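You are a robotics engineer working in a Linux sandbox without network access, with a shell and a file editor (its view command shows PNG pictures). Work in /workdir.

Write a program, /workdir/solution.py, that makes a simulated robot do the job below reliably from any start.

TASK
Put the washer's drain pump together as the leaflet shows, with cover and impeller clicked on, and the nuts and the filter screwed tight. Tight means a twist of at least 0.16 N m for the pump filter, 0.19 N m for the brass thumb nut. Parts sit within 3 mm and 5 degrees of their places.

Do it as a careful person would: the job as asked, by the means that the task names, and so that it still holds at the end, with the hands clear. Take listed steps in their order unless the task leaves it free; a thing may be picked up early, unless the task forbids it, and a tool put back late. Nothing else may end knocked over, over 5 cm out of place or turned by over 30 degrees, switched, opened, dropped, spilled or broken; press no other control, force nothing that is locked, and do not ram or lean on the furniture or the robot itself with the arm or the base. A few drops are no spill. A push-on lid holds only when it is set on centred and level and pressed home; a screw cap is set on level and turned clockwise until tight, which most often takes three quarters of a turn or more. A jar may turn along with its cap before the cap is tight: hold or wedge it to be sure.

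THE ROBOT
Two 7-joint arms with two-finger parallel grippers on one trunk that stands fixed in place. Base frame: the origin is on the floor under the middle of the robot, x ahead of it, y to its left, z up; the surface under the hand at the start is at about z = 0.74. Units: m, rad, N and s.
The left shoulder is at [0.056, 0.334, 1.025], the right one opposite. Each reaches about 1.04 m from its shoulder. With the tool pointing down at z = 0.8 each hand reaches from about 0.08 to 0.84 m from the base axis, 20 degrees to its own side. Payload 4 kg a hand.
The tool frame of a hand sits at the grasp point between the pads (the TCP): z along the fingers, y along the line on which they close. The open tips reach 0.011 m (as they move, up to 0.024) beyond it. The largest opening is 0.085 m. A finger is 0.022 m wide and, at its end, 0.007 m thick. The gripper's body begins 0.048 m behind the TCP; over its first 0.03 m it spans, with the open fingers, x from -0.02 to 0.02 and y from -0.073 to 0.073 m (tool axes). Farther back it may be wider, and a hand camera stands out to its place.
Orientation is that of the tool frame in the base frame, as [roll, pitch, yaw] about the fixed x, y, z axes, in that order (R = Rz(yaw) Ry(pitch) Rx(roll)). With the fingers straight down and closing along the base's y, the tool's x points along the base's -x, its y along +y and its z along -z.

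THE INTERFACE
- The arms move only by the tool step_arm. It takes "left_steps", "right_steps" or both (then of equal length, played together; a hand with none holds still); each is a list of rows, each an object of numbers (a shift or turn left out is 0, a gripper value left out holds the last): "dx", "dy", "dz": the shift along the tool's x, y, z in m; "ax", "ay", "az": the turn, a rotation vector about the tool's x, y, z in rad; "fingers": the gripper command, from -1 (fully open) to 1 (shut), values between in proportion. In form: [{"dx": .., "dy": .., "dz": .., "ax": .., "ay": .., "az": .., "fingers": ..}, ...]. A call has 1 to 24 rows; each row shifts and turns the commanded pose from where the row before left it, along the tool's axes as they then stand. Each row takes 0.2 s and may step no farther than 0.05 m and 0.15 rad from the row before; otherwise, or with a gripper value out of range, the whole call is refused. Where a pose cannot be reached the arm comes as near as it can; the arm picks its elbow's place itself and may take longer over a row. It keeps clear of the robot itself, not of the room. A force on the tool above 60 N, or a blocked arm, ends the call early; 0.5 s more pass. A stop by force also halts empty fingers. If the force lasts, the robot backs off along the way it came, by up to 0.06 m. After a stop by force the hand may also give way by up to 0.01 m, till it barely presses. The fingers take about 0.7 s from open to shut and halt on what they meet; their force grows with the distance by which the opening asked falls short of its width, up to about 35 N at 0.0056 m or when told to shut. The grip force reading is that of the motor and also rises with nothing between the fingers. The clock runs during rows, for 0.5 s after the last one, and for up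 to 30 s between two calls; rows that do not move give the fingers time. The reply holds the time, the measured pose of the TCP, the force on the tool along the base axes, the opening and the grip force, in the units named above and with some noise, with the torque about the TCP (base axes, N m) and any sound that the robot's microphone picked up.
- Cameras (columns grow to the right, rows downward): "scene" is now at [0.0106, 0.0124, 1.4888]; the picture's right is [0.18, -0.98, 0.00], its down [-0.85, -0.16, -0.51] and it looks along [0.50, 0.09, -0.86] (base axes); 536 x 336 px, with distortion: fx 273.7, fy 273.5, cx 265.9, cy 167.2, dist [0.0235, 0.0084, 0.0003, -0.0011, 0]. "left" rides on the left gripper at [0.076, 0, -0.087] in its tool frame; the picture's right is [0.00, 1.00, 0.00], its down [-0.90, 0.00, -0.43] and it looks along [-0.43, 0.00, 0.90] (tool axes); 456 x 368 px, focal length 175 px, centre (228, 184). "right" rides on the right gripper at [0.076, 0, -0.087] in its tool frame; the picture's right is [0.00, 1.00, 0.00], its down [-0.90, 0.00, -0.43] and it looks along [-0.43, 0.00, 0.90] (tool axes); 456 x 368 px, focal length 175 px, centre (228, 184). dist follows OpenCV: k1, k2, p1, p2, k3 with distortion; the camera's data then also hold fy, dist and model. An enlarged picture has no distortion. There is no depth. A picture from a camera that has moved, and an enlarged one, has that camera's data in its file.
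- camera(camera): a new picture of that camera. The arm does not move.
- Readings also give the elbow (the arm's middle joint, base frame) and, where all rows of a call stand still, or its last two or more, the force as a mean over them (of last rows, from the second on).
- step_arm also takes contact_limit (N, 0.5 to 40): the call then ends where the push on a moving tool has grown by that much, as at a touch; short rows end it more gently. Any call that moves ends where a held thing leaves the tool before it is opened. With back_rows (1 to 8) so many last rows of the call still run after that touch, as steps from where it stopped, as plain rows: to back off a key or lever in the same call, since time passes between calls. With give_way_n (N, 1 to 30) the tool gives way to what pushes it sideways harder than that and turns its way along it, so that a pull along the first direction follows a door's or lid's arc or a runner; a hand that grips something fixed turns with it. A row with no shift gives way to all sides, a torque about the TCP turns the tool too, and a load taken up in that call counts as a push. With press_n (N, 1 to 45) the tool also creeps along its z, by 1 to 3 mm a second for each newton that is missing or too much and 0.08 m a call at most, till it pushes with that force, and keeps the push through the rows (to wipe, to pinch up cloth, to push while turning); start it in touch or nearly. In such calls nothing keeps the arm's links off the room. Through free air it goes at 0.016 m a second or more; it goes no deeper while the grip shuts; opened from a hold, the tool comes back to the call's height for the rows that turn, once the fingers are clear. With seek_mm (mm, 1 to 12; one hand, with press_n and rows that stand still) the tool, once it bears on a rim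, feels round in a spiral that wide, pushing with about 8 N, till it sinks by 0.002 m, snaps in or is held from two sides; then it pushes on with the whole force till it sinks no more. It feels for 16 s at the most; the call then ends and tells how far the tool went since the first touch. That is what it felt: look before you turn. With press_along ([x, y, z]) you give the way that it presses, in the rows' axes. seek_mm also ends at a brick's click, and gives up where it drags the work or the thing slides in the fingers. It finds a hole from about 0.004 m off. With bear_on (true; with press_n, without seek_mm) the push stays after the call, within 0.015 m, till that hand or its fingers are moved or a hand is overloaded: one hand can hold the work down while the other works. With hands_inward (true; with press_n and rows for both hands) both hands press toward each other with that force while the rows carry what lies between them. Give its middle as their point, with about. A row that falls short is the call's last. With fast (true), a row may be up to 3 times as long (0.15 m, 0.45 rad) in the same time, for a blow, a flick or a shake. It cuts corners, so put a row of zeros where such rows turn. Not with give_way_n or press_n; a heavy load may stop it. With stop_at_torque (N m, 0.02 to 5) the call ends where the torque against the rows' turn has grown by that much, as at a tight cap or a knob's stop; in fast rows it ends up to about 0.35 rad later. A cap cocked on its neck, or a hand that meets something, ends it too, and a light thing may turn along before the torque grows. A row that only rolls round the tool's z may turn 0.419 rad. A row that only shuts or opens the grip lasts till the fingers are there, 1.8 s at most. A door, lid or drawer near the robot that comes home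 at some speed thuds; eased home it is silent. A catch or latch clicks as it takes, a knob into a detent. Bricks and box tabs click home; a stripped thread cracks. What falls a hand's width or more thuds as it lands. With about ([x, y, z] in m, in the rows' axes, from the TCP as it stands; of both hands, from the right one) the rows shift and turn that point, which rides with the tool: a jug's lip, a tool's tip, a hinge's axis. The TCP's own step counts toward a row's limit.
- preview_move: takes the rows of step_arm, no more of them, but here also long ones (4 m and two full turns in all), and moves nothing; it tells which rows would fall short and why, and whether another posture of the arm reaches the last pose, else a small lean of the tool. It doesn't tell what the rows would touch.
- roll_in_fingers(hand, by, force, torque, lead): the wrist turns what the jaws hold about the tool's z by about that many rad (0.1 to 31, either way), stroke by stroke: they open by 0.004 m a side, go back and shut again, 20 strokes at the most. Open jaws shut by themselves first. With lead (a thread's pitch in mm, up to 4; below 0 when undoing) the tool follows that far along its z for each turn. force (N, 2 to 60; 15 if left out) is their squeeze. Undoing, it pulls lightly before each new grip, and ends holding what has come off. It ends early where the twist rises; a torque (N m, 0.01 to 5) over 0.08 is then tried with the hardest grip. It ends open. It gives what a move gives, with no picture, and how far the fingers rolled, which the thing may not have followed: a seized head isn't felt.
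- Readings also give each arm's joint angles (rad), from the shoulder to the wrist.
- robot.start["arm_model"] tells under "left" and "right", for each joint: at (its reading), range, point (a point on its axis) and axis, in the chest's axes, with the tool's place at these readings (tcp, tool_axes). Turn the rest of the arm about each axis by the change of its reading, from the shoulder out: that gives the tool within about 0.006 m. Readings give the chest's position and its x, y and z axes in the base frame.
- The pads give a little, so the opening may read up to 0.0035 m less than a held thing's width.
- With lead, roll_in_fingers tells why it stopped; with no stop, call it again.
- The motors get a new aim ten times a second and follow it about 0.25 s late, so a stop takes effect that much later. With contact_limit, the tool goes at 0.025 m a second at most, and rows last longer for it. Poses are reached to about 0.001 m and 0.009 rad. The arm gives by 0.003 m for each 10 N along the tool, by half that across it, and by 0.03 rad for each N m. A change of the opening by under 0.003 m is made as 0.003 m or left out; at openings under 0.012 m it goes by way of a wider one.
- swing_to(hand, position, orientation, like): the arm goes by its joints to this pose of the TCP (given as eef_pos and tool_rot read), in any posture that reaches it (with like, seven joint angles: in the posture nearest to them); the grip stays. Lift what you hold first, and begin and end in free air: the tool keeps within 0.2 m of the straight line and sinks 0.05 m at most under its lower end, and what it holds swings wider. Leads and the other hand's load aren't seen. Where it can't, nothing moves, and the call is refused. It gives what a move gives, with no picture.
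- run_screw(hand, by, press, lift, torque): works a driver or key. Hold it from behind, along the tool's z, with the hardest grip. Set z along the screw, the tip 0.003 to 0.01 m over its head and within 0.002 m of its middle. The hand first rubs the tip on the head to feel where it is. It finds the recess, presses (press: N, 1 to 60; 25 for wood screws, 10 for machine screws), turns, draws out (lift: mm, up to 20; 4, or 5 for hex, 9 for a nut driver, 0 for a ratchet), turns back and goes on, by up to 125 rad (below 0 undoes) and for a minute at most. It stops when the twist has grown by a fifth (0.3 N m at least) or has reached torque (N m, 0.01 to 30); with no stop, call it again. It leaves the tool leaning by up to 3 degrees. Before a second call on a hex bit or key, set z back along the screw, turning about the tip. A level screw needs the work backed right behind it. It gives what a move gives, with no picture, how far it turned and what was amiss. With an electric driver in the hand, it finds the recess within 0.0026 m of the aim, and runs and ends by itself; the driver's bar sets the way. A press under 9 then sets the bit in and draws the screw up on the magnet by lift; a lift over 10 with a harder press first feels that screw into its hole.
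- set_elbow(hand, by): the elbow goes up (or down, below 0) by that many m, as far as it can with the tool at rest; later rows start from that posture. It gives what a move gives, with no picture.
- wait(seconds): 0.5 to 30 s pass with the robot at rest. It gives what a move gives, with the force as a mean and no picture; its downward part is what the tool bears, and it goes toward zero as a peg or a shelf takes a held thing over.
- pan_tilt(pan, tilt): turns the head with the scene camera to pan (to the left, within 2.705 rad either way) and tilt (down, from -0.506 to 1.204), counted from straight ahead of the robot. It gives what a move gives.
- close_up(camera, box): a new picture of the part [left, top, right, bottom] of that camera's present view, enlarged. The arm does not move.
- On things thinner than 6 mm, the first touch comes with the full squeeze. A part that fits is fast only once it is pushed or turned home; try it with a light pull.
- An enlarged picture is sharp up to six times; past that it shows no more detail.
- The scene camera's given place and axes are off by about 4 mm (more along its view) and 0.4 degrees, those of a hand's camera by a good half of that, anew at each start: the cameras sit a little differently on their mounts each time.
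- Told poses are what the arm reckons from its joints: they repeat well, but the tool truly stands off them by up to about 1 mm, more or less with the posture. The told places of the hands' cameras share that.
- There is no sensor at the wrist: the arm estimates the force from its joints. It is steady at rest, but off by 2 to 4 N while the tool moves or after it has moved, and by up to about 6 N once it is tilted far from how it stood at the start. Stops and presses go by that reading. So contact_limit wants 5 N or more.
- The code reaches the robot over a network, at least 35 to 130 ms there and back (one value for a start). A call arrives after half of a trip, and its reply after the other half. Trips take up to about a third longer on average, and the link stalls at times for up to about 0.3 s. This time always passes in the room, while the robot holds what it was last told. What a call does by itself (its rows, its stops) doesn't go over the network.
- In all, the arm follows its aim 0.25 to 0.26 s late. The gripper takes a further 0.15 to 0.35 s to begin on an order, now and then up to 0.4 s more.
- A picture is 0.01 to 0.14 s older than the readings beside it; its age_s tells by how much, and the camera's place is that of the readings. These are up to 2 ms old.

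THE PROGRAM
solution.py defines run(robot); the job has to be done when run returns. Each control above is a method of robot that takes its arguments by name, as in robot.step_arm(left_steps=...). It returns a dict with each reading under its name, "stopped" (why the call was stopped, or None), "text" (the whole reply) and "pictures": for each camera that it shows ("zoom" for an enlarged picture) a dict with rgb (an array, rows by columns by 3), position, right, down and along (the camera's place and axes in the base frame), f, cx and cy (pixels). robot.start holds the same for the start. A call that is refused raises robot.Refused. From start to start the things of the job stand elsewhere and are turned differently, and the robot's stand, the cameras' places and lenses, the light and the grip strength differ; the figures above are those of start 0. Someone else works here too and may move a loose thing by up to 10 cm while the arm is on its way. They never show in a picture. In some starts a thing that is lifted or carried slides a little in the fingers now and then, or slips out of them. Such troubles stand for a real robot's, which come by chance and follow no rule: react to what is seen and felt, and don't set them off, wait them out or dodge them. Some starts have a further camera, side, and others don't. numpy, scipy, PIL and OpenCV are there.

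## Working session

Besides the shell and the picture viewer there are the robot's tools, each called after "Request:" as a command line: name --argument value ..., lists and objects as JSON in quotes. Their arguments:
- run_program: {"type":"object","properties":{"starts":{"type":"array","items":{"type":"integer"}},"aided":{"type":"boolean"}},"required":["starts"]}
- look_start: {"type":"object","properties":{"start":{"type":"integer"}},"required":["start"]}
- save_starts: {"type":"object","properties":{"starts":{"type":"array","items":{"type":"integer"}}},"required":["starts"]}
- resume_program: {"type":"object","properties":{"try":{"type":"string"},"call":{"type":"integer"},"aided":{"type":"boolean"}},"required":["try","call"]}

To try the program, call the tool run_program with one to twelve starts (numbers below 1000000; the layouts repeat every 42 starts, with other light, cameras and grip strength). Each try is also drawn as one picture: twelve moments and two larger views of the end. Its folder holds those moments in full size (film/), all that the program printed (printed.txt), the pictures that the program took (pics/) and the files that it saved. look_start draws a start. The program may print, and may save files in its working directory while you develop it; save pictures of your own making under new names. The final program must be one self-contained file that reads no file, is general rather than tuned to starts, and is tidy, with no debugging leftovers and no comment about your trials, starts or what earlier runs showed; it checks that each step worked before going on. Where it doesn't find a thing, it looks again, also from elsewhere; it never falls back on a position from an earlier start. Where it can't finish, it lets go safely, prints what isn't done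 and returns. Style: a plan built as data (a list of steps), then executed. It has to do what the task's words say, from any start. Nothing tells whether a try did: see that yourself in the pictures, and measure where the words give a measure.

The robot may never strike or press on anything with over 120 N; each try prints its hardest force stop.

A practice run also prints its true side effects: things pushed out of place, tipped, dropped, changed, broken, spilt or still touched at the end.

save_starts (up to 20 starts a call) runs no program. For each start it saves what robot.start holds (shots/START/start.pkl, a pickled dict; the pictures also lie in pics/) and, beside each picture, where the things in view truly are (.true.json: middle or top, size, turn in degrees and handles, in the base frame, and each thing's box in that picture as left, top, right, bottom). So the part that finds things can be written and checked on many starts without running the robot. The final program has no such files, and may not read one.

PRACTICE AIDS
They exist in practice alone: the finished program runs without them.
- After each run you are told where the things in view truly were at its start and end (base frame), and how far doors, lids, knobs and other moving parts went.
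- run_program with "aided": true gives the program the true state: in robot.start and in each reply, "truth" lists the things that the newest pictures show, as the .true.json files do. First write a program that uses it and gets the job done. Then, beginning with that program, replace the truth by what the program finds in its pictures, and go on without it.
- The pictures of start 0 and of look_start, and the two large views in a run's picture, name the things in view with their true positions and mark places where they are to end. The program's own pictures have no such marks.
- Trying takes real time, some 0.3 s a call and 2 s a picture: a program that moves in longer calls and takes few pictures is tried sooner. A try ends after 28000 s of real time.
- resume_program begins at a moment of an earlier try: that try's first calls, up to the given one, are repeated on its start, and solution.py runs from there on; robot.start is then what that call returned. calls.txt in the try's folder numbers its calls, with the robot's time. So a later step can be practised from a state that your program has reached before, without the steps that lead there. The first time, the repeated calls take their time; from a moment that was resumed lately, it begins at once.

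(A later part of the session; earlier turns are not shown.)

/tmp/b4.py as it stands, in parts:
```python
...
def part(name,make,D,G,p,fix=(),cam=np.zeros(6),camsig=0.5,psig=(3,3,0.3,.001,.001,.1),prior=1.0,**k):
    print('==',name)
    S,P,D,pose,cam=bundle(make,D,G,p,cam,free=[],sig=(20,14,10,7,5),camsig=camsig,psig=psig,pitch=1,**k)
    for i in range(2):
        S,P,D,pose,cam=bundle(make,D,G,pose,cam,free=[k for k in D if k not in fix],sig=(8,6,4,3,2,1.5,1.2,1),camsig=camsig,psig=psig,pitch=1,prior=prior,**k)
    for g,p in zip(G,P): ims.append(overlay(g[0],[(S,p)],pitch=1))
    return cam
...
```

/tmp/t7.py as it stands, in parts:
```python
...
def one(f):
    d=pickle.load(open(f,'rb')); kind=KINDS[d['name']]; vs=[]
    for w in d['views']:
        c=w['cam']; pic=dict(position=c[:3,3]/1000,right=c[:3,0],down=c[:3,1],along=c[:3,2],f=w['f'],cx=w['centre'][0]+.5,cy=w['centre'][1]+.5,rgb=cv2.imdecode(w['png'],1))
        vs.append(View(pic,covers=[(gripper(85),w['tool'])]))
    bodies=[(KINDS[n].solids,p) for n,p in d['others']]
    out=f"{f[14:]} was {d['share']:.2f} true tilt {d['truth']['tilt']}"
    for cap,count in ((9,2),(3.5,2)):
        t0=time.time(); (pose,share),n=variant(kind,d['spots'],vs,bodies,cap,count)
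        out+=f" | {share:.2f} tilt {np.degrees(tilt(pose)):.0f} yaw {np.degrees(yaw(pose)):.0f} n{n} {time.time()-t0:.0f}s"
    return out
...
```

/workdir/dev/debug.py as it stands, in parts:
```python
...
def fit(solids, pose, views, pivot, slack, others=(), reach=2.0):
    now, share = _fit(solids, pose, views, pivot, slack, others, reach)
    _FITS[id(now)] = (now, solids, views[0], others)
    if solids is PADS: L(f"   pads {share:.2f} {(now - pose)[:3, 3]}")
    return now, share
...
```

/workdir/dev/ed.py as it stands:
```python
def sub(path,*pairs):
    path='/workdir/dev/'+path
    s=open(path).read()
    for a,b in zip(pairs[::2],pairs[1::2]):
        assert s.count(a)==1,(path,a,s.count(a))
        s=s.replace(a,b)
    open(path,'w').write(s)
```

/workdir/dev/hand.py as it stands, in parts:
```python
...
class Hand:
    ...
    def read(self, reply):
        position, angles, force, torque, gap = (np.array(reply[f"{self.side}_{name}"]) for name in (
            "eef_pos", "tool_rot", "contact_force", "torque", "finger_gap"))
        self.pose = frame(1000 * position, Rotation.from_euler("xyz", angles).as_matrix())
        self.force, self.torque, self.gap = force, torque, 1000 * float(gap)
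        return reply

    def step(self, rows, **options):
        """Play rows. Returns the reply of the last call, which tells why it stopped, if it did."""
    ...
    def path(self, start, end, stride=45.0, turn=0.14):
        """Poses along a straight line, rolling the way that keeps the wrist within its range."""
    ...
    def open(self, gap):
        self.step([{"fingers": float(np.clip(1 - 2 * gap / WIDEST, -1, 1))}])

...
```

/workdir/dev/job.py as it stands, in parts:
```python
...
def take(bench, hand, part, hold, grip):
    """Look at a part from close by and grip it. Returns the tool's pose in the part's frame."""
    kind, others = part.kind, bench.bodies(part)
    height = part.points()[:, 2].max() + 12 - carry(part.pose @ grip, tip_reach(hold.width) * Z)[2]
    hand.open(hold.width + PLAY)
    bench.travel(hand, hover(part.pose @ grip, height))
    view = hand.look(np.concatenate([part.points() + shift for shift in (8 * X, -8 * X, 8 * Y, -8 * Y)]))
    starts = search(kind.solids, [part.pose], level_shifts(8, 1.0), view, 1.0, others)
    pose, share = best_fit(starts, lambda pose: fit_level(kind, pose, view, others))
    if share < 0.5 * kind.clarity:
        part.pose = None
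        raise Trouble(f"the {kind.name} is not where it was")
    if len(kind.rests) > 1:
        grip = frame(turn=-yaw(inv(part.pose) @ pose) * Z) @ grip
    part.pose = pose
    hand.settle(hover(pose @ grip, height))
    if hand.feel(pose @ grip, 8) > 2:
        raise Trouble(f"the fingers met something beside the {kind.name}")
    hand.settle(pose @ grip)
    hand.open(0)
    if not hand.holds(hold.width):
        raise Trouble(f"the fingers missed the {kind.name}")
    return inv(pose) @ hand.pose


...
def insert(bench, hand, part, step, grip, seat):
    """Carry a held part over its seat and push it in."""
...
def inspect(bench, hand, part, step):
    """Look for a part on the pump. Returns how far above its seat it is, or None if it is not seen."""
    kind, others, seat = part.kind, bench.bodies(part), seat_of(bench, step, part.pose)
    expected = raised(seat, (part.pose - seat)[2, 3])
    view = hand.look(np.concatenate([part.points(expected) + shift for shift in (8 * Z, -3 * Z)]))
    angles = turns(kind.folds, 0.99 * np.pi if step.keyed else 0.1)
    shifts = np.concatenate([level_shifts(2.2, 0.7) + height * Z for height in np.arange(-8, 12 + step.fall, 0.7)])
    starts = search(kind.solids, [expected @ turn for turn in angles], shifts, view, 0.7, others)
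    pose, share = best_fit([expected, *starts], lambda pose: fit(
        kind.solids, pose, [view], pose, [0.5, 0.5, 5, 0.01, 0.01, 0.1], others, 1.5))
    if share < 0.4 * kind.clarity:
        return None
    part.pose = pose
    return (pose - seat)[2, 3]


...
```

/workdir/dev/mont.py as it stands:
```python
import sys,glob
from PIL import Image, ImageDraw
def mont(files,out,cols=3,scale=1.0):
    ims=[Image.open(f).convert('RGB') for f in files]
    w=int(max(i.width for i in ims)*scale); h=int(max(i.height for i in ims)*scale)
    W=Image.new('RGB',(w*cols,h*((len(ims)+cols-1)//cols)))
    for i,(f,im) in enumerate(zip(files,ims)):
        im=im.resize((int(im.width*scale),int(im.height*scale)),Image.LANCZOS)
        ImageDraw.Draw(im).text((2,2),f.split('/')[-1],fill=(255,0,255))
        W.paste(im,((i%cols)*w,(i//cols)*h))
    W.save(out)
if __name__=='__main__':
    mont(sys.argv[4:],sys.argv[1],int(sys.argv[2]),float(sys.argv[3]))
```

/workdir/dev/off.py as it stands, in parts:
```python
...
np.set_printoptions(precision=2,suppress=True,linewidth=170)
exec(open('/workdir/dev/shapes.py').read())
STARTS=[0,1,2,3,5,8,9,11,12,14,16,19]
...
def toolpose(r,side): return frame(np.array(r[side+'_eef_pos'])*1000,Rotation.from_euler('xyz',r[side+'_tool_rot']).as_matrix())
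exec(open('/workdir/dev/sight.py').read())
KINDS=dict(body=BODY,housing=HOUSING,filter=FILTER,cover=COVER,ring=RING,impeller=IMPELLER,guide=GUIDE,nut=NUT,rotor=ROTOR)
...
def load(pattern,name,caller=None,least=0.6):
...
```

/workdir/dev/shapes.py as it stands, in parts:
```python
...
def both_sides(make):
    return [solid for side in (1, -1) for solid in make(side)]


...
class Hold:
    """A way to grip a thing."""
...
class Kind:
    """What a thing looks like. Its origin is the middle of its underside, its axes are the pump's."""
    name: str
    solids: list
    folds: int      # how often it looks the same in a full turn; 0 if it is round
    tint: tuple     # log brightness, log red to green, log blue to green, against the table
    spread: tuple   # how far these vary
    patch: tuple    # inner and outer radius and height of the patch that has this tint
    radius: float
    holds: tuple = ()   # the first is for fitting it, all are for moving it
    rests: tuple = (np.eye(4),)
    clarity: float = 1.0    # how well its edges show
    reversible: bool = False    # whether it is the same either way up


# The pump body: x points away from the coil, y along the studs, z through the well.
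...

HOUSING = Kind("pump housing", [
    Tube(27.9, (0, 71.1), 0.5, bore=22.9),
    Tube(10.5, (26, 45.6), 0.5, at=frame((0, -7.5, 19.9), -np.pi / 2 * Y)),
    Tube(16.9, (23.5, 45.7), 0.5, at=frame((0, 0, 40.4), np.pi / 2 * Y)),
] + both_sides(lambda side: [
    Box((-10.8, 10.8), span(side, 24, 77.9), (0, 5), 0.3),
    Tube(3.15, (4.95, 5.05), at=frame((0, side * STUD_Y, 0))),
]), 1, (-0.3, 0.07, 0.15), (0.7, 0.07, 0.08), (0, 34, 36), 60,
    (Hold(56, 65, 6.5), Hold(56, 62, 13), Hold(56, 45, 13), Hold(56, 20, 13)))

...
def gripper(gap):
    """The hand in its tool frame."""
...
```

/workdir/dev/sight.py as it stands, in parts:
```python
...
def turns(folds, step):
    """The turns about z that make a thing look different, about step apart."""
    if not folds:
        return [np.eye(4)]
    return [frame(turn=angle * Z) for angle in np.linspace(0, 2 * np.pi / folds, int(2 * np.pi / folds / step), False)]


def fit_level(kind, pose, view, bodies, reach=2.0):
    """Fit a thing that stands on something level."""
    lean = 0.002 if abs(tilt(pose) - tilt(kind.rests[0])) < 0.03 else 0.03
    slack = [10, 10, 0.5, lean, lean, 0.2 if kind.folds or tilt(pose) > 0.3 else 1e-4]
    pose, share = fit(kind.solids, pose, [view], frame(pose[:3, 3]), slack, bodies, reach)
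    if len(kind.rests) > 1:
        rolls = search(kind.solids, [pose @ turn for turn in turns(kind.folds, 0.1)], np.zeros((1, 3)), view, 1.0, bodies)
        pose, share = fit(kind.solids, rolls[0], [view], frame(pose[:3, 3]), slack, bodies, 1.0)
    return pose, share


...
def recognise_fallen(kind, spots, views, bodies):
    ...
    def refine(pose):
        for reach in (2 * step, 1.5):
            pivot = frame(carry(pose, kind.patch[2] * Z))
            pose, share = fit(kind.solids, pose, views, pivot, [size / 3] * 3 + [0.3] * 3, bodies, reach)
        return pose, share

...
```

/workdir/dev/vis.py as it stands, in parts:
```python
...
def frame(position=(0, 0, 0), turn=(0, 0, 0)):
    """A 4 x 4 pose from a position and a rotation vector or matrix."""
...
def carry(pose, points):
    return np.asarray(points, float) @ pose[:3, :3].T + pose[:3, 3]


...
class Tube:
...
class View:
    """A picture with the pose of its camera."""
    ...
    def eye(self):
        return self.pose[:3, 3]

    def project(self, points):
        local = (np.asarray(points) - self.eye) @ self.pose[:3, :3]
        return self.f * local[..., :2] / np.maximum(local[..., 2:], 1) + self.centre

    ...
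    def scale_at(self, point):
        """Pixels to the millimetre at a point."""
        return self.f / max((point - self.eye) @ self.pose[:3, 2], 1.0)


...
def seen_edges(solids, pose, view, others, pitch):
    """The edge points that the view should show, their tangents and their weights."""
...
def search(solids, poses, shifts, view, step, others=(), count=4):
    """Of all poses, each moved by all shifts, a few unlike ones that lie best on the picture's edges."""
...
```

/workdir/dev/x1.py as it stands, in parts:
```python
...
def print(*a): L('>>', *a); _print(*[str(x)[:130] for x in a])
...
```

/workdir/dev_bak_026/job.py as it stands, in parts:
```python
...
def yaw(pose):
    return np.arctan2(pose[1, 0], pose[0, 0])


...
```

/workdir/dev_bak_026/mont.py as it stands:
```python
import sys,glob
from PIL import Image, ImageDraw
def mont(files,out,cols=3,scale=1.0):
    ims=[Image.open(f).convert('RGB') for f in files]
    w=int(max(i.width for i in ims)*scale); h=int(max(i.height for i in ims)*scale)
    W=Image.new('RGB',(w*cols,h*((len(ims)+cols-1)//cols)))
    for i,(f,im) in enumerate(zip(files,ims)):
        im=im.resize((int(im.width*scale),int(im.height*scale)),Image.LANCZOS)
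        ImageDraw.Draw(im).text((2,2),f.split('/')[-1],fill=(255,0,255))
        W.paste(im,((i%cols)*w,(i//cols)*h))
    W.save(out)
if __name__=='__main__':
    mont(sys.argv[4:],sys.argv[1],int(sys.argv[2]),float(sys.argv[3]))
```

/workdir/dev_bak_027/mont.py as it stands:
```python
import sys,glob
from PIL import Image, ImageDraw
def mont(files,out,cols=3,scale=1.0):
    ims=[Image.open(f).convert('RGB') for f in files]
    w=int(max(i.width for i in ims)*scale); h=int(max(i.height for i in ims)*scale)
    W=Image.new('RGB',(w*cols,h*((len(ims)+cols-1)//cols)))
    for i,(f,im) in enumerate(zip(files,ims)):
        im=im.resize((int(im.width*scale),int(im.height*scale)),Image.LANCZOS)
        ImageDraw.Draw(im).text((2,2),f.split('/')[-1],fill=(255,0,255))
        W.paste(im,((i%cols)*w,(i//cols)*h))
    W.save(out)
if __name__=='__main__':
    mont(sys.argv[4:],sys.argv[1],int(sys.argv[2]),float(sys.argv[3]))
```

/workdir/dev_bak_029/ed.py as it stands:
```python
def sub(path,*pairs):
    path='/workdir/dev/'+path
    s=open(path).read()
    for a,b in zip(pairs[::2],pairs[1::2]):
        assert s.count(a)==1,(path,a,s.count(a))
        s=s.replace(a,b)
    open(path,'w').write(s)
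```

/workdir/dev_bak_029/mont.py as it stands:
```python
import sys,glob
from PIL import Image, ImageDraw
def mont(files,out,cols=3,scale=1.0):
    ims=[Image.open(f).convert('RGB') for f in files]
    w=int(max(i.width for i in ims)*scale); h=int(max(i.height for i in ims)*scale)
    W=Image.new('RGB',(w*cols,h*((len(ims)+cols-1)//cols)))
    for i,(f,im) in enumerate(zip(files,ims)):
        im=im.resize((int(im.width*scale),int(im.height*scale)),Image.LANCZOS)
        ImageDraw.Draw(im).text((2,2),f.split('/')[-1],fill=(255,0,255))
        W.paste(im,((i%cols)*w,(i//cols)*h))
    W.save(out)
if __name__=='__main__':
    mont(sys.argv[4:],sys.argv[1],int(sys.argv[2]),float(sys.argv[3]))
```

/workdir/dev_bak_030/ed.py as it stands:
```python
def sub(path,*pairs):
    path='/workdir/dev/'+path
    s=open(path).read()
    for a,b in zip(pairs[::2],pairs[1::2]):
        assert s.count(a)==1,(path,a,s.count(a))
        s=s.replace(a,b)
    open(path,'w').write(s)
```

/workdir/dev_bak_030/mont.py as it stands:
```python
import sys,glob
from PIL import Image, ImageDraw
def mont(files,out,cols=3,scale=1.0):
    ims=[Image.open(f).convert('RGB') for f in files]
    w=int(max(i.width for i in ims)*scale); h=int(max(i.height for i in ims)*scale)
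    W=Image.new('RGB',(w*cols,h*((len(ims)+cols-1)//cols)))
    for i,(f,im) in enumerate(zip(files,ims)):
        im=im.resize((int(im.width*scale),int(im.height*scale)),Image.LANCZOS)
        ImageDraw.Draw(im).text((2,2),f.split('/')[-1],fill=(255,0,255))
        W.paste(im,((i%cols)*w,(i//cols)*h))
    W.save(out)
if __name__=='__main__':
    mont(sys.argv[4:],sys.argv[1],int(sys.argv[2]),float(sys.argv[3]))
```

```bash
cd /workdir/runs; grep -n "housing\|>>" 032_start11/log.txt | cut -c1-230; for r in 032_*; do echo $r $(grep -h "tight" $r/log.txt | tr -d '\n' | tr -s ' '); done
```

```text
18:   fit10 housing share 0.71 at [ 680.6 -321.2    0. ] rot [ -0.   -0.  -52.5] moved [-1.4 -1.2  0. ] recognise [70, 37, 38, 40] 0.2s
27:>> Once more, as the coil cover is not where it was.
47:   fit22 housing share 0.71 at [ 680.5 -321.4    0. ] rot [ -0.   -0.  -52.5] moved [-1.5 -1.4  0. ] recognise [70, 40, 38, 41] 0.3s
129:>> Once more, as the shaft guide is not seen in the fingers.
147:   fit43 housing share 0.71 at [ 680.6 -321.1   -0. ] rot [ -0.   -0.  -52.5] moved [-1.4 -1.1 -0. ] recognise [70, 50, 43, 39] 0.3s
224:>> Once more, as the left hand was stopped: stopped in row 9 (left hand): the held thing left the tool; the commanded pose is now the measured one.
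239:   fit63 housing share 0.70 at [ 680.7 -321.1   -0. ] rot [ -0.   -0.  -52.5] moved [-1.3 -1.1 -0. ] recognise [70, 48, 39, 37] 0.2s
289:   choose pump housing tilt 0 of 17 right 56@65 slant 0 -> 0 goal tilt 0 0s
292:   fit74 housing share 0.75 at [ 680.8 -321.8    0.7] rot [  0.    0.1 -52.5] moved [ 0.1 -0.7  0.7] take [74] 0.1s
299:   fit76 housing share 0.59 at [650.1  18.8  95.9] rot [-0.1 -0.1 -0. ] moved [ 0.  -0.4  0.2] aim [59, 59, 57, 59, 34] 0.4s
300:   aim pump housing true-prior [ 29.4 340.   97.1] tilt 0 vs 0 true-fit [ 29.2 339.6  97.3] tilt 0 vs 0
307:   fit77 housing share 0.63 at [650.7  20.4  69.5] rot [ 0.1  0.1 -0.1] moved [0.5 0.5 0. ] inspect [62, 62, 63, 62, 62] 0.4s
308:   inspect pump housing 0.0 [0.5 0.5]
321:>> Once more, as the left hand was stopped: stopped in row 4 (left hand): the held thing left the tool; the commanded pose is now the measured one.
897:>> The pump is put together.
032_start10 tight [36.] tight [46.] tight [ 29. 114.]
032_start11 tight [32. 24. 19. 11. 17. 30.] tight [30. 24. 37.] tight [28. 94.]
032_start12 tight [34. 23. 20. 18. 39.] tight [40.] tight [25. 29.]
032_start17 tight [22. 22. 7. 9. 6. 29. 33.] tight [26. 28.] tight [-4. 10. 17. 19. 28. 23.]
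032_start18 tight [34.] tight [27. 12. 3. 17. 39.] tight [24. 91.]
032_start19 tight [52.] tight [33. 23. 3. 32.] tight [ 30. 128.]
032_start3 tight [28. 5. 18. 8. 7. 27.] tight [37.] tight [30. 27.]
032_start5 tight [23. 23. 23. 8. 17. 39.] tight [27. 21. 28.] tight [25. 23.]
032_start7 tight [43.] tight [29. 39.] tight [32.]
032_start8 tight [28. 29.] tight [31. 13. -4. 23. 34.] tight [28. 35.]
```

```bash
cd /workdir/dev
r=../runs/032_start11; python3 mont.py /tmp/m.png 2 0.8 $r/fit063_housing.jpg $r/fit074_housing.jpg $r/fit076_housing.jpg $r/fit077_housing.jpg
```

```text
(no output)
```

View /tmp/m.png

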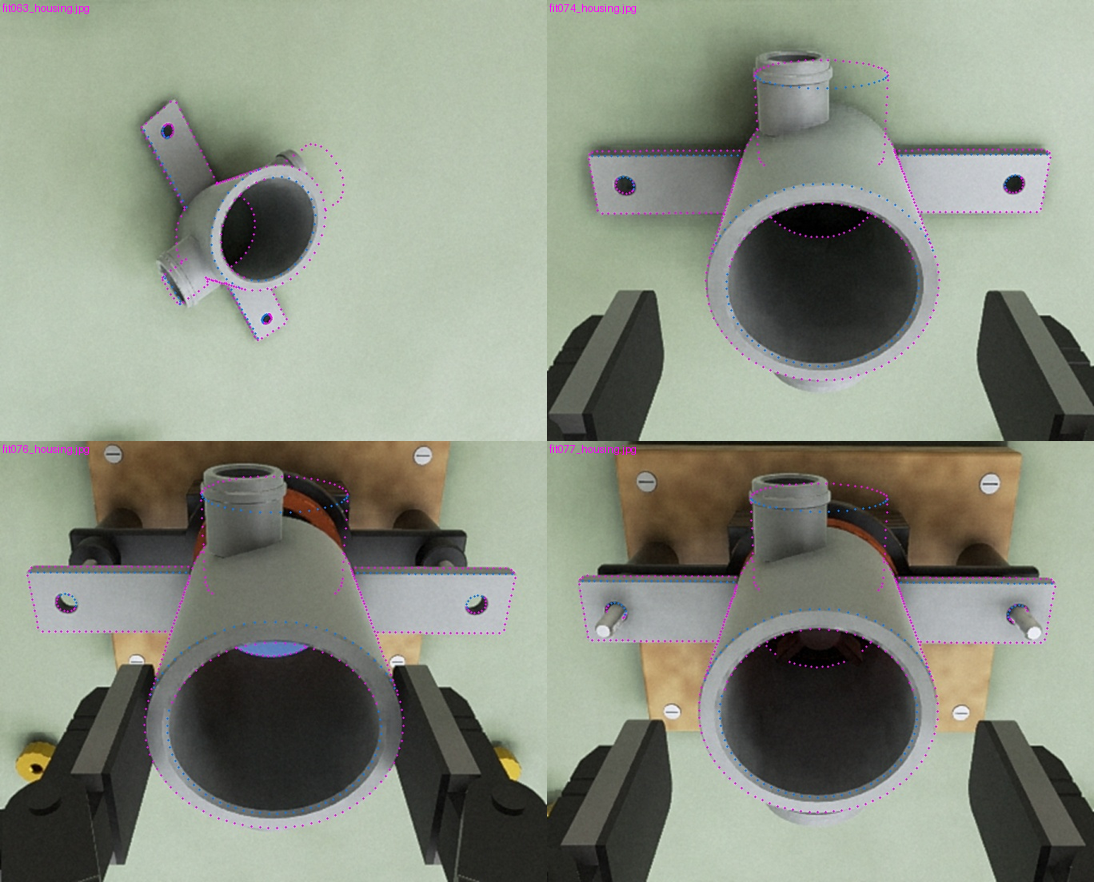

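```bash
cd /workdir/dev; cat > /tmp/t14.py <<'E'
import sys; sys.path.insert(0,'/workdir/dev')
from off import *
FL=frame(turn=np.pi*Z)
res={}
for run in sorted(glob.glob('/workdir/runs/0[23]*_start*')):
    if run[14:17] not in ('029','030','032'): continue
    out=''
    for f in sorted(glob.glob(run+'/fit*_housing.pkl')):
        d=pickle.load(open(f,'rb'))
        if d['share']<0.5 or d['caller'] not in('recognise','take','inspect'): continue
        c=d['cam']; pic=dict(position=c[:3,3]/1000,right=c[:3,0],down=c[:3,1],along=c[:3,2],f=d['f'],cx=d['centre'][0]+.5,cy=d['centre'][1]+.5,rgb=cv2.imdecode(d['png'],1))
        v=View(pic,covers=[(gripper(round(d['gap'])),d['tool'])]); others=[(KINDS[n].solids,p) for n,p in d['others'] if n in KINDS]
        if d['caller']=='inspect': F=lambda p: fit(HOUSING.solids,p,[v],p,[0.5,0.5,5,.01,.01,.1],others,1.5)
        else: F=lambda p: fit_level(HOUSING,p,v,others)
        a,b=F(d['pose'])[1],F(d['pose']@FL)[1]
        out+=f" {d['caller'][0]}{100*a:.0f}{100*(a-b):+.0f}"
    print(run[14:],out)
E
timeout 550 python3 /tmp/t14.py 2>&1 | tail -40
```

```text
029_start10 
029_start11 
029_start12 
029_start13 
029_start14 
029_start15 
029_start16 
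029_start6 
029_start8 
029_start9 
030_start0 
030_start1 
030_start10 
030_start12 
030_start17 
030_start18 
030_start19 
030_start2 
030_start4 
030_start7 
032_start10 
032_start11 
032_start12 
032_start17 
032_start18 
032_start19 
032_start3 
032_start5 
032_start7 
032_start8 
```

```bash
cd /workdir/dev; ls ../runs/032_start11 | head -20; ls ../runs/032_start11/*.pkl | wc -l;  ls ../runs/032_start11/*housing*; python3 -c "
import pickle,glob
for f in glob.glob('/workdir/runs/032_start11/fit*_housing.pkl')+glob.glob('/workdir/runs/032_start11/fit07*.pkl'):
    d=pickle.load(open(f,'rb')); print(f[-20:],d['name'],d['caller'],d['share'])" | head
```

```text
calls.txt
fallen025.pkl
fallen025_cover.jpg
fallen025b_cover.jpg
fallen045.pkl
fallen045_guide.jpg
fallen045b_guide.jpg
fallen065.pkl
fallen065_ring.jpg
fallen065b_ring.jpg
fallen082.pkl
fallen082_nut.jpg
fallen082b_nut.jpg
fallen090.pkl
fallen090_nut.jpg
fallen090b_nut.jpg
film
film.png
fit001.pkl
fit001_body.jpg
106
../runs/032_start11/fit010_housing.jpg
../runs/032_start11/fit022_housing.jpg
../runs/032_start11/fit043_housing.jpg
../runs/032_start11/fit063_housing.jpg
../runs/032_start11/fit074_housing.jpg
../runs/032_start11/fit076_housing.jpg
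../runs/032_start11/fit077_housing.jpg
2_start11/fit071.pkl ring inspect 0.9085198721270639
2_start11/fit070.pkl body sight_pump 0.8579740284378667
2_start11/fit079.pkl nut recognise 0.8686014537310194
2_start11/fit075.pkl body sight_pump 0.7808895445153057
2_start11/fit077.pkl housing inspect 0.6291878503278789
2_start11/fit073.pkl ring inspect 0.9384640200467274
2_start11/fit072.pkl body sight_pump 0.8576908853256784
2_start11/fit078.pkl nut take 0.8365229915386493
2_start11/fit074.pkl housing take 0.749265561120983
2_start11/fit076.pkl housing aim 0.5902028189474622
```

```bash
cd /workdir/dev; sed -i "s#for f in sorted(glob.glob(run+'/fit\*_housing.pkl')):#for f in [g.replace('_housing.jpg','.pkl') for g in sorted(glob.glob(run+'/fit*_housing.jpg'))]:#" /tmp/t14.py; timeout 550 python3 /tmp/t14.py 2>&1 | tail -40
```

```text
029_start10  r89+11 t73+8 i82+15
029_start11  r71-12 r72-12 r84+13 t78+12 i81+15
029_start12  r89+17 t75+4 t73+11 r70+5 t77+14 r70+6 t75+12 i73+10
029_start13  r77+10 t72+7 i60+9
029_start14  r89+11 r91+12 t69+0 t83+12 i83+15
029_start15  r93+9 t76+11 i77+12
029_start16  r87+9 t80+9 i68+7
029_start6  r87+9 r87+10 t73+8 i70+9
029_start8  r85+14 r92+12 t84+9 t80+14 i82+17
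029_start9  r92+13 r92+14 t77+13 i76+13
030_start0  r91+10 t71+8 i66+8
030_start1  r93+14 r92+13 t87+13 i88+14
030_start10  r89+11 t75+10 i76+12
030_start12  r90+17 t77+6 t76+14 i78+15
030_start17  r91+10 r91+11 r91+10 r91+10 r91+10 r91+9
030_start18  r87+9 r87+10 t69+7 r87+11 t72+10 r86+10 t72+10 r87+8 t61-8 r87+11 t70+10 r85+10
030_start19  r89+9 r90+10 t78+9 r89+7 t78+8 i84+13
030_start2  r79+11 t69+9 i69+10
030_start4  r93+11 r93+10 t78+12 i77+14
030_start7  r86+10 r87+10 t76+14 i77+18
032_start10  r91+12 t80+7 i86+9
032_start11  r71-12 r71-12 r71-13 r70-12 t75-1 i63+0
032_start12  r89+17 t73+9 i72+9
032_start17  r91+9 t82+10 i76+12
032_start18  r89+10 t75+10 i79+14
032_start19  r89+9 t79+9 i85+15
032_start3  r95+10 t67+8 i69+8
032_start5  r92+8 r93+10 t66+12 i66+10
032_start7  r86+10 t74+11 i69+12
032_start8  r84+15 r92+13 t88+8 t80+11 i77+11
```

```bash
cd /workdir/dev; cat > /tmp/t15.py <<'E'
import sys; sys.path.insert(0,'/workdir/dev')
from off import *
FL=frame(turn=np.pi*Z)
ims=[]
for f,flip in (('032_start11/fit074',1),('032_start11/fit077',1),('032_start11/fit063',1),('030_start2/'+sorted(glob.glob('/workdir/runs/030_start2/fit*_housing.jpg'))[1][-18:-12],0)):
    d=pickle.load(open('/workdir/runs/'+f+'.pkl','rb'))
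    c=d['cam']; pic=dict(position=c[:3,3]/1000,right=c[:3,0],down=c[:3,1],along=c[:3,2],f=d['f'],cx=d['centre'][0]+.5,cy=d['centre'][1]+.5,rgb=cv2.imdecode(d['png'],1))
    v=View(pic,covers=[(gripper(round(d['gap'])),d['tool'])]); others=[(KINDS[n].solids,p) for n,p in d['others'] if n in KINDS]
    p=d['pose']@(FL if flip else np.eye(4))
    p,s=fit(HOUSING.solids,p,[v],p,[3,3,1,.01,.01,.1],others,1.5); print(s)
    im=cv2.resize(v.rgb.astype(np.uint8),None,fx=1.5,fy=1.5,interpolation=cv2.INTER_CUBIC)
    pts,_,w=seen_edges(HOUSING.solids,p,v,others,max(0.8,5/v.scale_at(p[:3,3])))
    for (a,b),k in zip((v.project(pts)+.5)*1.5-.5,w): cv2.circle(im,(int(round(a)),int(round(b))),1,(255,0,255) if k==1 else (0,120,255),-1)
    ims.append(im)
cv2.imwrite('/tmp/m.png',np.vstack([np.hstack(ims[:2]),np.hstack(ims[2:])])[...,::-1])
E
timeout 550 python3 /tmp/t15.py 2>&1 | tail
```

```text
0.7597424297240137
0.6216194412841638
0.8295645817879449
0.6904270593635062
```

View /tmp/m.png

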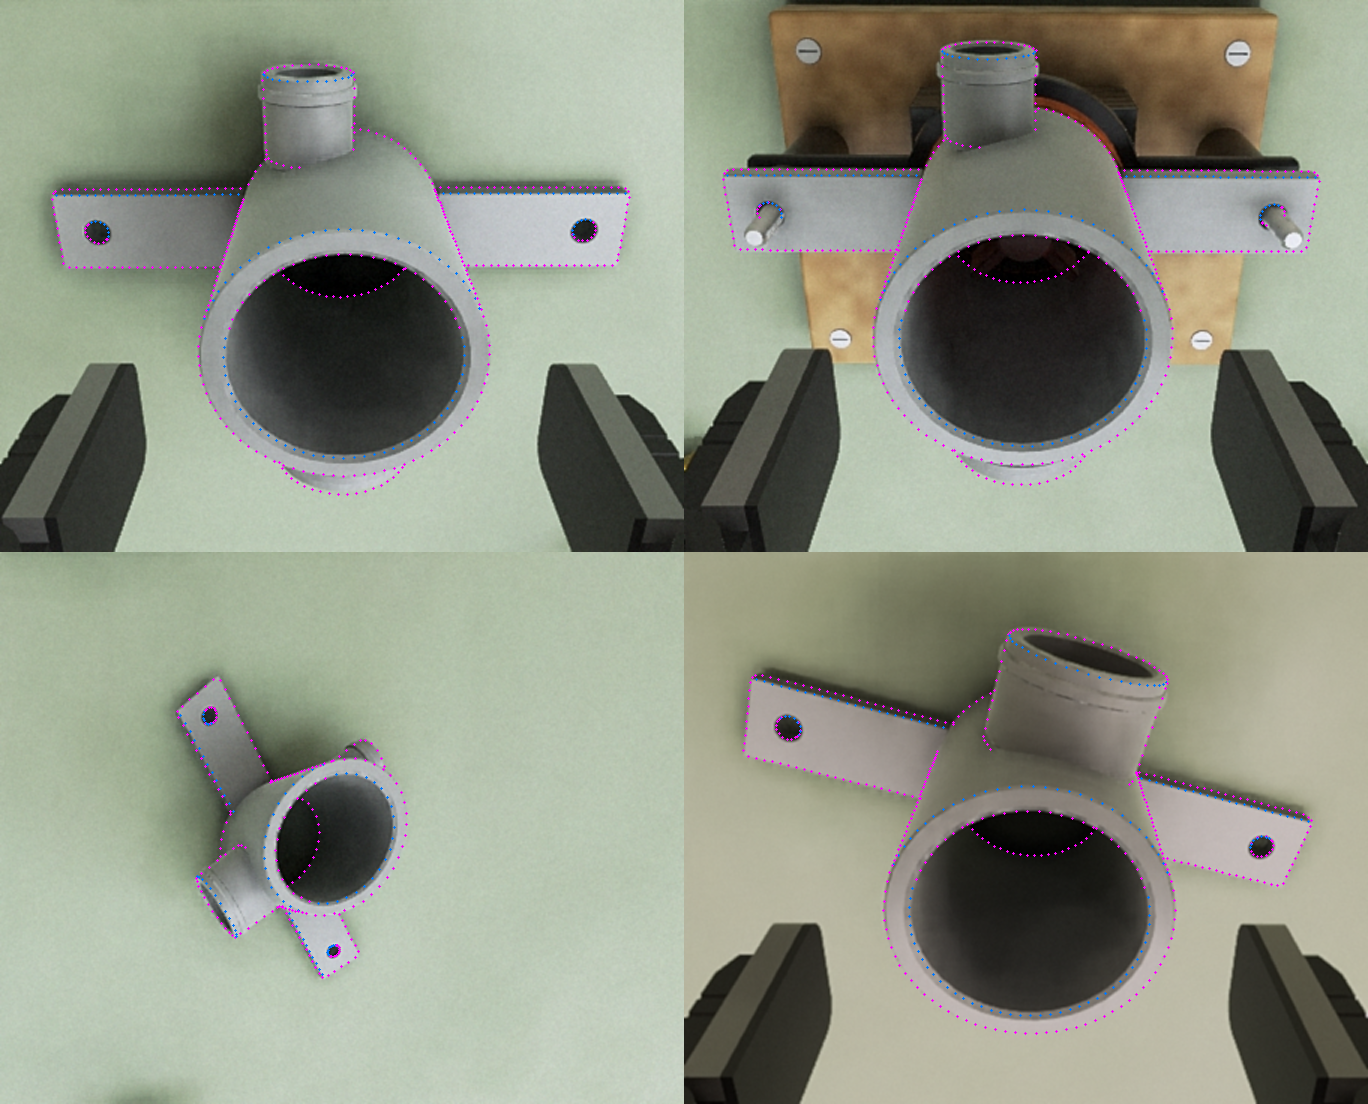

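```bash
cd /workdir/dev; cat > /tmp/t16.py <<'E'
import sys; sys.path.insert(0,'/workdir/dev')
from off import *
FL=frame(turn=np.pi*Z)
def get(f):
    d=pickle.load(open(f,'rb'))
    c=d['cam']; pic=dict(position=c[:3,3]/1000,right=c[:3,0],down=c[:3,1],along=c[:3,2],f=d['f'],cx=d['centre'][0]+.5,cy=d['centre'][1]+.5,rgb=cv2.imdecode(d['png'],1))
    return d,View(pic,covers=[(gripper(round(d['gap'])),d['tool'])]),[(KINDS[n].solids,p) for n,p in d['others'] if n in KINDS]
D=[]
for g in sorted(glob.glob('/workdir/runs/03[02]_start*/fit*_housing.jpg')):
    d,v,o=get(g.replace('_housing.jpg','.pkl'))
    if d['caller'] in('take','inspect') and d['share']>.62: D.append((v,o,d['pose']@(FL if '032_start11' in g else np.eye(4))))
for i,bores in ((1,np.arange(6.8,8.8,.3)),(2,np.arange(12.4,14.8,.3))):
    for b in bores:
        S=list(HOUSING.solids); S[i]=copy(S[i]); S[i].bore=b
        print(i,round(b,1),np.mean([fit(S,p,[v],p,[.5,.5,.5,.002,.002,.01],o,1.0)[1] for v,o,p in D[::2]+D[-3:]]).round(4))
E
timeout 550 python3 /tmp/t16.py 2>&1 | tail -20
```

```text
1 6.8 0.7651
1 7.1 0.7651
1 7.4 0.7646
1 7.7 0.7638
1 8.0 0.7634
1 8.3 0.7631
1 8.6 0.7626
2 12.4 0.767
2 12.7 0.7677
2 13.0 0.7681
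2 13.3 0.7668
2 13.6 0.764
2 13.9 0.7594
2 14.2 0.7565
2 14.5 0.7547
2 14.8 0.7538
```

```bash
cd /workdir/dev; python3 - <<'E'
exec(open('/workdir/dev/ed.py').read())
sub('shapes.py', "Tube(10.5, (26, 45.6), 0.5, at=", "Tube(10.5, (26, 45.6), 0.5, bore=7.1, at=", "Tube(16.9, (23.5, 45.7), 0.5, at=", "Tube(16.9, (23.5, 45.7), 0.5, bore=13, at=")
s=open('/tmp/t14.py').read()
s=s.replace('''        a,b=F(d['pose'])[1],F(d['pose']@FL)[1]
        out+=f" {d['caller'][0]}{100*a:.0f}{100*(a-b):+.0f}"''','''        (p,a),(q,b)=F(d['pose']),F(d['pose']@FL)
        S=HOUSING.solids; G=lambda p: fit(S[1:3],p,[v],p,[.3,.3,.3,1e-3,1e-3,.005],others+[(S[:1]+S[3:],p)],0.5)[1]
        out+=f" {d['caller'][0]}{100*a:.0f}{100*(a-b):+.0f}({100*G(p):.0f}/{100*G(q):.0f})"''')
open('/tmp/t14.py','w').write(s)
E
timeout 550 python3 /tmp/t14.py 2>&1 | tail -40 | cut -c1-170
```

```text
029_start10  r90+12(80/29) t73+9(70/22) i82+16(83/10)
029_start11  r71-12(29/76) r72-12(30/76) r84+13(77/27) t77+12(73/18) i81+15(84/12)
029_start12  r89+17(82/22) t75+7(74/33) t73+11(61/10) r71+10(69/20) t77+14(63/7) r71+10(69/21) t75+12(55/8) i73+10(72/17)
029_start13  r78+12(68/24) t73+10(69/22) i62+11(73/19)
029_start14  r89+11(67/25) r91+13(74/25) t69+2(62/26) t83+12(63/17) i83+15(85/24)
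029_start15  r93+9(79/36) t76+11(67/8) i77+12(73/19)
029_start16  r87+11(72/29) t81+11(70/19) i69+9(75/23)
029_start6  r87+9(77/32) r87+10(78/26) t74+10(65/25) i71+11(80/20)
029_start8  r85+14(80/32) r92+13(76/24) t83+9(74/19) t80+14(72/8) i82+18(84/26)
029_start9  r92+13(77/33) r92+14(79/33) t78+16(78/17) i77+15(80/24)
030_start0  r91+10(80/40) t72+11(67/18) i67+10(74/19)
030_start1  r93+14(78/26) r92+13(73/23) t87+14(74/18) i88+15(79/27)
030_start10  r90+11(82/33) t75+10(66/29) i75+10(71/35)
030_start12  r90+16(82/25) t77+9(76/35) t76+14(60/7) i78+16(81/22)
030_start17  r88+8(62/30) r90+11(67/22) r90+11(66/20) r89+9(61/20) r89+10(61/28) r90+9(69/28)
030_start18  r86+8(69/27) r86+8(70/26) t71+10(69/26) r86+10(75/25) t73+12(69/19) r86+10(73/29) t73+12(72/19) r87+8(72/29) t61-9(27/68) r87+10(75/28) t71+11(69/17) r84+10(
030_start19  r89+9(70/13) r90+10(75/16) t78+8(60/20) r88+9(72/24) t77+8(63/19) i84+14(91/26)
030_start2  r78+11(73/17) t70+12(69/23) i70+12(78/22)
030_start4  r93+12(81/33) r93+11(79/36) t78+12(75/9) i77+14(74/17)
030_start7  r86+10(66/23) r87+11(68/27) t76+15(70/15) i77+18(83/21)
032_start10  r91+12(82/30) t80+7(68/13) i85+8(78/38)
032_start11  r72-12(28/79) r71-12(29/79) r71-12(27/76) r70-13(23/74) t72-4(32/69) i61-3(32/70)
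032_start12  r89+17(80/21) t75+10(75/38) i72+7(71/41)
032_start17  r89+9(62/31) t82+9(65/28) i77+13(91/34)
032_start18  r87+9(73/28) t72+8(50/18) i81+15(92/34)
032_start19  r88+8(67/14) t78+9(60/19) i84+14(82/21)
032_start3  r95+10(73/32) t67+9(60/19) i70+10(79/19)
032_start5  r92+8(68/26) r93+10(70/18) t66+11(67/27) i68+11(72/25)
032_start7  r86+10(66/20) t75+13(75/17) i70+15(72/19)
032_start8  r84+17(76/36) r92+14(77/22) t88+8(78/23) t81+13(78/22) i78+13(83/22)
```

```bash
cd /workdir/dev; python3 - <<'E'
exec(open('/workdir/dev/ed.py').read())
sub('shapes.py', '''HOUSING = Kind("pump housing", [
    Tube(27.9, (0, 71.1), 0.5, bore=22.9),
    Tube(10.5, (26, 45.6), 0.5, bore=7.1, at=frame((0, -7.5, 19.9), -np.pi / 2 * Y)),
    Tube(16.9, (23.5, 45.7), 0.5, bore=13, at=frame((0, 0, 40.4), np.pi / 2 * Y)),
] + both_sides(lambda side: [
''', '''SPOUTS = (Tube(10.5, (26, 45.6), 0.5, bore=7.1, at=frame((0, -7.5, 19.9), -np.pi / 2 * Y)),
          Tube(16.9, (23.5, 45.7), 0.5, bore=13, at=frame((0, 0, 40.4), np.pi / 2 * Y)))
HOUSING = Kind("pump housing", [Tube(27.9, (0, 71.1), 0.5, bore=22.9), *SPOUTS] + both_sides(lambda side: [
''', "Hold(56, 20, 13)))", "Hold(56, 20, 13)), marks=SPOUTS)",
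'''    reversible: bool = False    # whether it is the same either way up
''', '''    reversible: bool = False    # whether it is the same either way up
    marks: tuple = ()   # those of its solids that tell its front from its back
''')
sub('sight.py', '''def fit_level(kind, pose, view, bodies, reach=2.0):''', '''def right_way_round(kind, pose, views, bodies):
    """The pose or its half turn, whichever has the thing's marks where the views show them."""
    if not kind.marks:
        return pose
    rest = [solid for solid in kind.solids if solid not in kind.marks]
    return max((pose, pose @ frame(turn=np.pi * Z)), key=lambda pose: fit(
        kind.marks, pose, views, pose, [0.3] * 3 + [0.003] * 3, [*bodies, (rest, pose)], 0.5)[1])


def fit_level(kind, pose, view, bodies, reach=2.0):''', '''    if len(kind.rests) > 1:
        rolls = search(kind.solids, [pose @ turn for turn in turns(kind.folds, 0.1)], np.zeros((1, 3)), view, 1.0, bodies)
        pose, share = fit(kind.solids, rolls[0], [view], frame(pose[:3, 3]), slack, bodies, 1.0)
    return pose, share
''', '''    if len(kind.rests) > 1:
        pose = search(kind.solids, [pose @ turn for turn in turns(kind.folds, 0.1)], np.zeros((1, 3)), view, 1.0, bodies)[0]
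    elif kind.marks:
        pose = right_way_round(kind, pose, [view], bodies)
    else:
        return pose, share
    return fit(kind.solids, pose, [view], frame(pose[:3, 3]), slack, bodies, 1.0)
''', '''            pivot = frame(carry(pose, kind.patch[2] * Z))
            pose, share''', '''            pose, pivot = right_way_round(kind, pose, views, bodies), frame(carry(pose, kind.patch[2] * Z))
            pose, share''')
sub('job.py', '''    if share < 0.5 * kind.clarity:
        part.pose = None
''', '''    if share < 0.5 * kind.clarity or kind.marks and abs(yaw(inv(part.pose) @ pose)) > 1:
        part.pose = None
''', '''    part.pose = pose
    return (pose - seat)[2, 3]
''', '''    part.pose = right_way_round(kind, pose, [view], others)
    return (pose - seat)[2, 3]
''', '''    angles = turns(kind.folds, 0.99 * np.pi if step.keyed else 0.1)
''', '''    angles = turns(0 if step.keyed else kind.folds, 0.1)
''')
E
sed -i "s/variant(kind,d\['spots'\],vs,bodies,cap,count)/(recognise_fallen(kind,d['spots'],vs,bodies),0)/; s/for cap,count in ((9,2),(3.5,2))/for cap,count in ((9,2),)/" /tmp/t7.py; OMP_NUM_THREADS=1 OPENBLAS_NUM_THREADS=1 timeout 570 python3 /tmp/t7.py 2>&1 | tail
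```

```text
028_start10/fallen089.pkl was 0.68 true tilt 54 | 0.76 tilt 53 yaw 120 n0 85s
030_start18/fallen051.pkl was 0.23 true tilt 0 | 0.88 tilt 0 yaw -11 n0 87s
030_start18/fallen069.pkl was 0.63 true tilt 0 | 0.86 tilt 0 yaw -13 n0 82s
030_start18/fallen085.pkl was 0.00 true tilt 0 | 0.88 tilt 0 yaw -15 n0 77s
030_start19/fallen051.pkl was 0.35 true tilt 0 | 0.86 tilt 0 yaw 160 n0 80s
029_start12/fallen054.pkl was 0.83 true tilt 0 | 0.83 tilt 0 yaw -176 n0 79s
```

```bash
cd /workdir/runs; grep -n -B12 -A2 ">> Once" 032_start3/log.txt | cut -c1-230; echo; grep -n "choose\|fallen" 032_start19/log.txt 032_start17/log.txt 032_start18/log.txt 032_start10/log.txt | cut -c1-170 | grep -v "slant 0 -> 0"
```

```text
193-   fit46 housing share 0.69 at [601.   21.   71.2] rot [ 0.1 -0.2 -0.2] moved [1.1 0.5 1.2] inspect [69, 69, 69, 69, 60] 0.5s
194-   inspect pump housing 1.2 [1.1 0.5]
195-STATE done5 after call 177
196-   choose brass thumb nut tilt 0 of 0 None 0s
197-   choose brass thumb nut tilt 0 of 21 right 24.6@9 slant 24 -> 24 goal tilt 0 0s
198-#179 t260 step_ r n1  p[599.5  21.2 176.3] h-15 f[0.4 0.  1. ] tz0.040 g38.7/0 j[-0.1  0.1  1.4 -0.9] 
199-#180 t264 step_ r n15  p[677.9 -16.9  50.2] h-75 f[-1.1  0.   1.5] tz-0.020 g38.7/0 j[-0.1 -0.4  1.2 -1.5] 
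200-   fit47 nut share 0.78 at [671.8 -10.4  -1.1] rot [-0.  0. -0.] moved [-0.2  2.1 -1.4] take [77] 0.0s
201-#182 t265 step_ r n1  p[672.2 -18.1  44.7] h-75 f[-0.4 -0.7  1.1] tz0.030 g38.7/0 j[-0.1 -0.4  1.2 -1.5] 
202-#183 t266 step_ r n1  p[674.5 -17.9  45.2] h-75 f[-1.5 -0.5  1.8] tz-0.080 g38.7/0 j[-0.1 -0.4  1.2 -1.5] 
203-#184 t267 step_ r n1  p[674.2 -17.8  44.7] h-75 f[-1.7 -0.6  1.8] tz-0.080 g38.7/0 j[-0.1 -0.4  1.2 -1.5] 
204-#185 t268 step_ r n5 {'contact_limit': 8} p[674.  -18.   35.9] h-75 f[-1.5 -0.5  3. ] tz0.160 g38.7/0 j[-0.1 -0.4  1.2 -1.5] stopped in row 5 (right hand): TOUCH
205:>> Once more, as the fingers met something beside the brass thumb nut.
206-#186 t270 step_ r n1  p[674.9 -17.9  36.6] h-75 f[-0.2 -0.8  2.6] tz-0.020 g50.9/0 j[-0.1 -0.4  1.2 -1.4] 
207-#187 t271 step_ r n4  p[674.1 -17.6 177.8] h-75 f[-0.8 -0.4  0.1] tz-0.050 g50.9/0 j[-0.1 -0.4  1.4 -1.6] 

032_start19/log.txt:96:   choose impeller tilt 0 of 36 left 27@9 slant 6 -> 6 goal tilt 0 0s
032_start19/log.txt:217:   fallen47 nut share 0.85 spot [446.6 -19.7] x1 at [447.4 -20.4   0.3] tilt 1 true-fit [-1.4 -0.5 -0.3] tilt 0 vs 1 6s
032_start19/log.txt:422:   fallen55 nut share 0.85 spot [ 429.2 -299.9] x1 at [ 428.4 -300.2    0.1] tilt 3 true-fit [-0.7  0.1 -0.1] tilt 0 vs 3 6s
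032_start19/log.txt:702:   choose pump filter tilt 79 of 0 None 0s
032_start19/log.txt:703:   choose pump filter tilt 79 of 70 right 39.5@21 slant 12 -> 12 goal tilt 79 0s
032_start19/log.txt:724:   fallen64 filter share 0.89 spot [414.9   0.3] x1 at [401.9 -21.9  17.7] tilt 78 true-fit [-0.9 -0.9  1.1] tilt 79 vs 78 21s
032_start19/log.txt:725:   choose pump filter tilt 79 of 387 left 57.8@49.2 slant 48 -> 31 goal tilt 0 0s
032_start17/log.txt:50:   choose magnet rotor tilt 0 of 336 left 6@48 slant 6 -> 6 goal tilt 0 0s
032_start17/log.txt:73:   choose shaft guide tilt 0 of 486 left 17@13 slant 6 -> 6 goal tilt 0 0s
032_start17/log.txt:171:   choose pump housing tilt 0 of 2 right 56@65 slant 6 -> 6 goal tilt 0 0s
032_start17/log.txt:197:   choose brass thumb nut tilt 0 of 60 left 24.6@9 slant 6 -> 6 goal tilt 0 0s
032_start17/log.txt:505:   choose brass thumb nut tilt 0 of 219 right 24.6@9 slant 6 -> 6 goal tilt 0 0s
032_start17/log.txt:684:   choose pump filter tilt 79 of 99 right 57.8@49.2 slant 12 -> 67 goal tilt 0 0s
032_start18/log.txt:153:   choose pump housing tilt 0 of 28 right 56@65 slant 6 -> 6 goal tilt 0 0s
032_start18/log.txt:607:   choose pump filter tilt 79 of 356 right 57.8@49.2 slant 48 -> 31 goal tilt 0 0s
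032_start10/log.txt:23:   choose coil cover tilt 0 of 1 right 49@14 slant 6 -> 6 goal tilt 0 0s
032_start10/log.txt:678:   choose pump filter tilt 79 of 0 None 0s
032_start10/log.txt:679:   choose pump filter tilt 79 of 9 right 39.5@21 slant 50 -> 50 goal tilt 79 0s
032_start10/log.txt:700:   fallen55 filter share 0.93 spot [449.7  -0. ] x1 at [443.9  23.6  18.8] tilt 79 true-fit [-1.  -0.2  0.5] tilt 79 vs 79 20s
032_start10/log.txt:701:   choose pump filter tilt 79 of 329 right 57.8@49.2 slant 48 -> 31 goal tilt 0 0s
```

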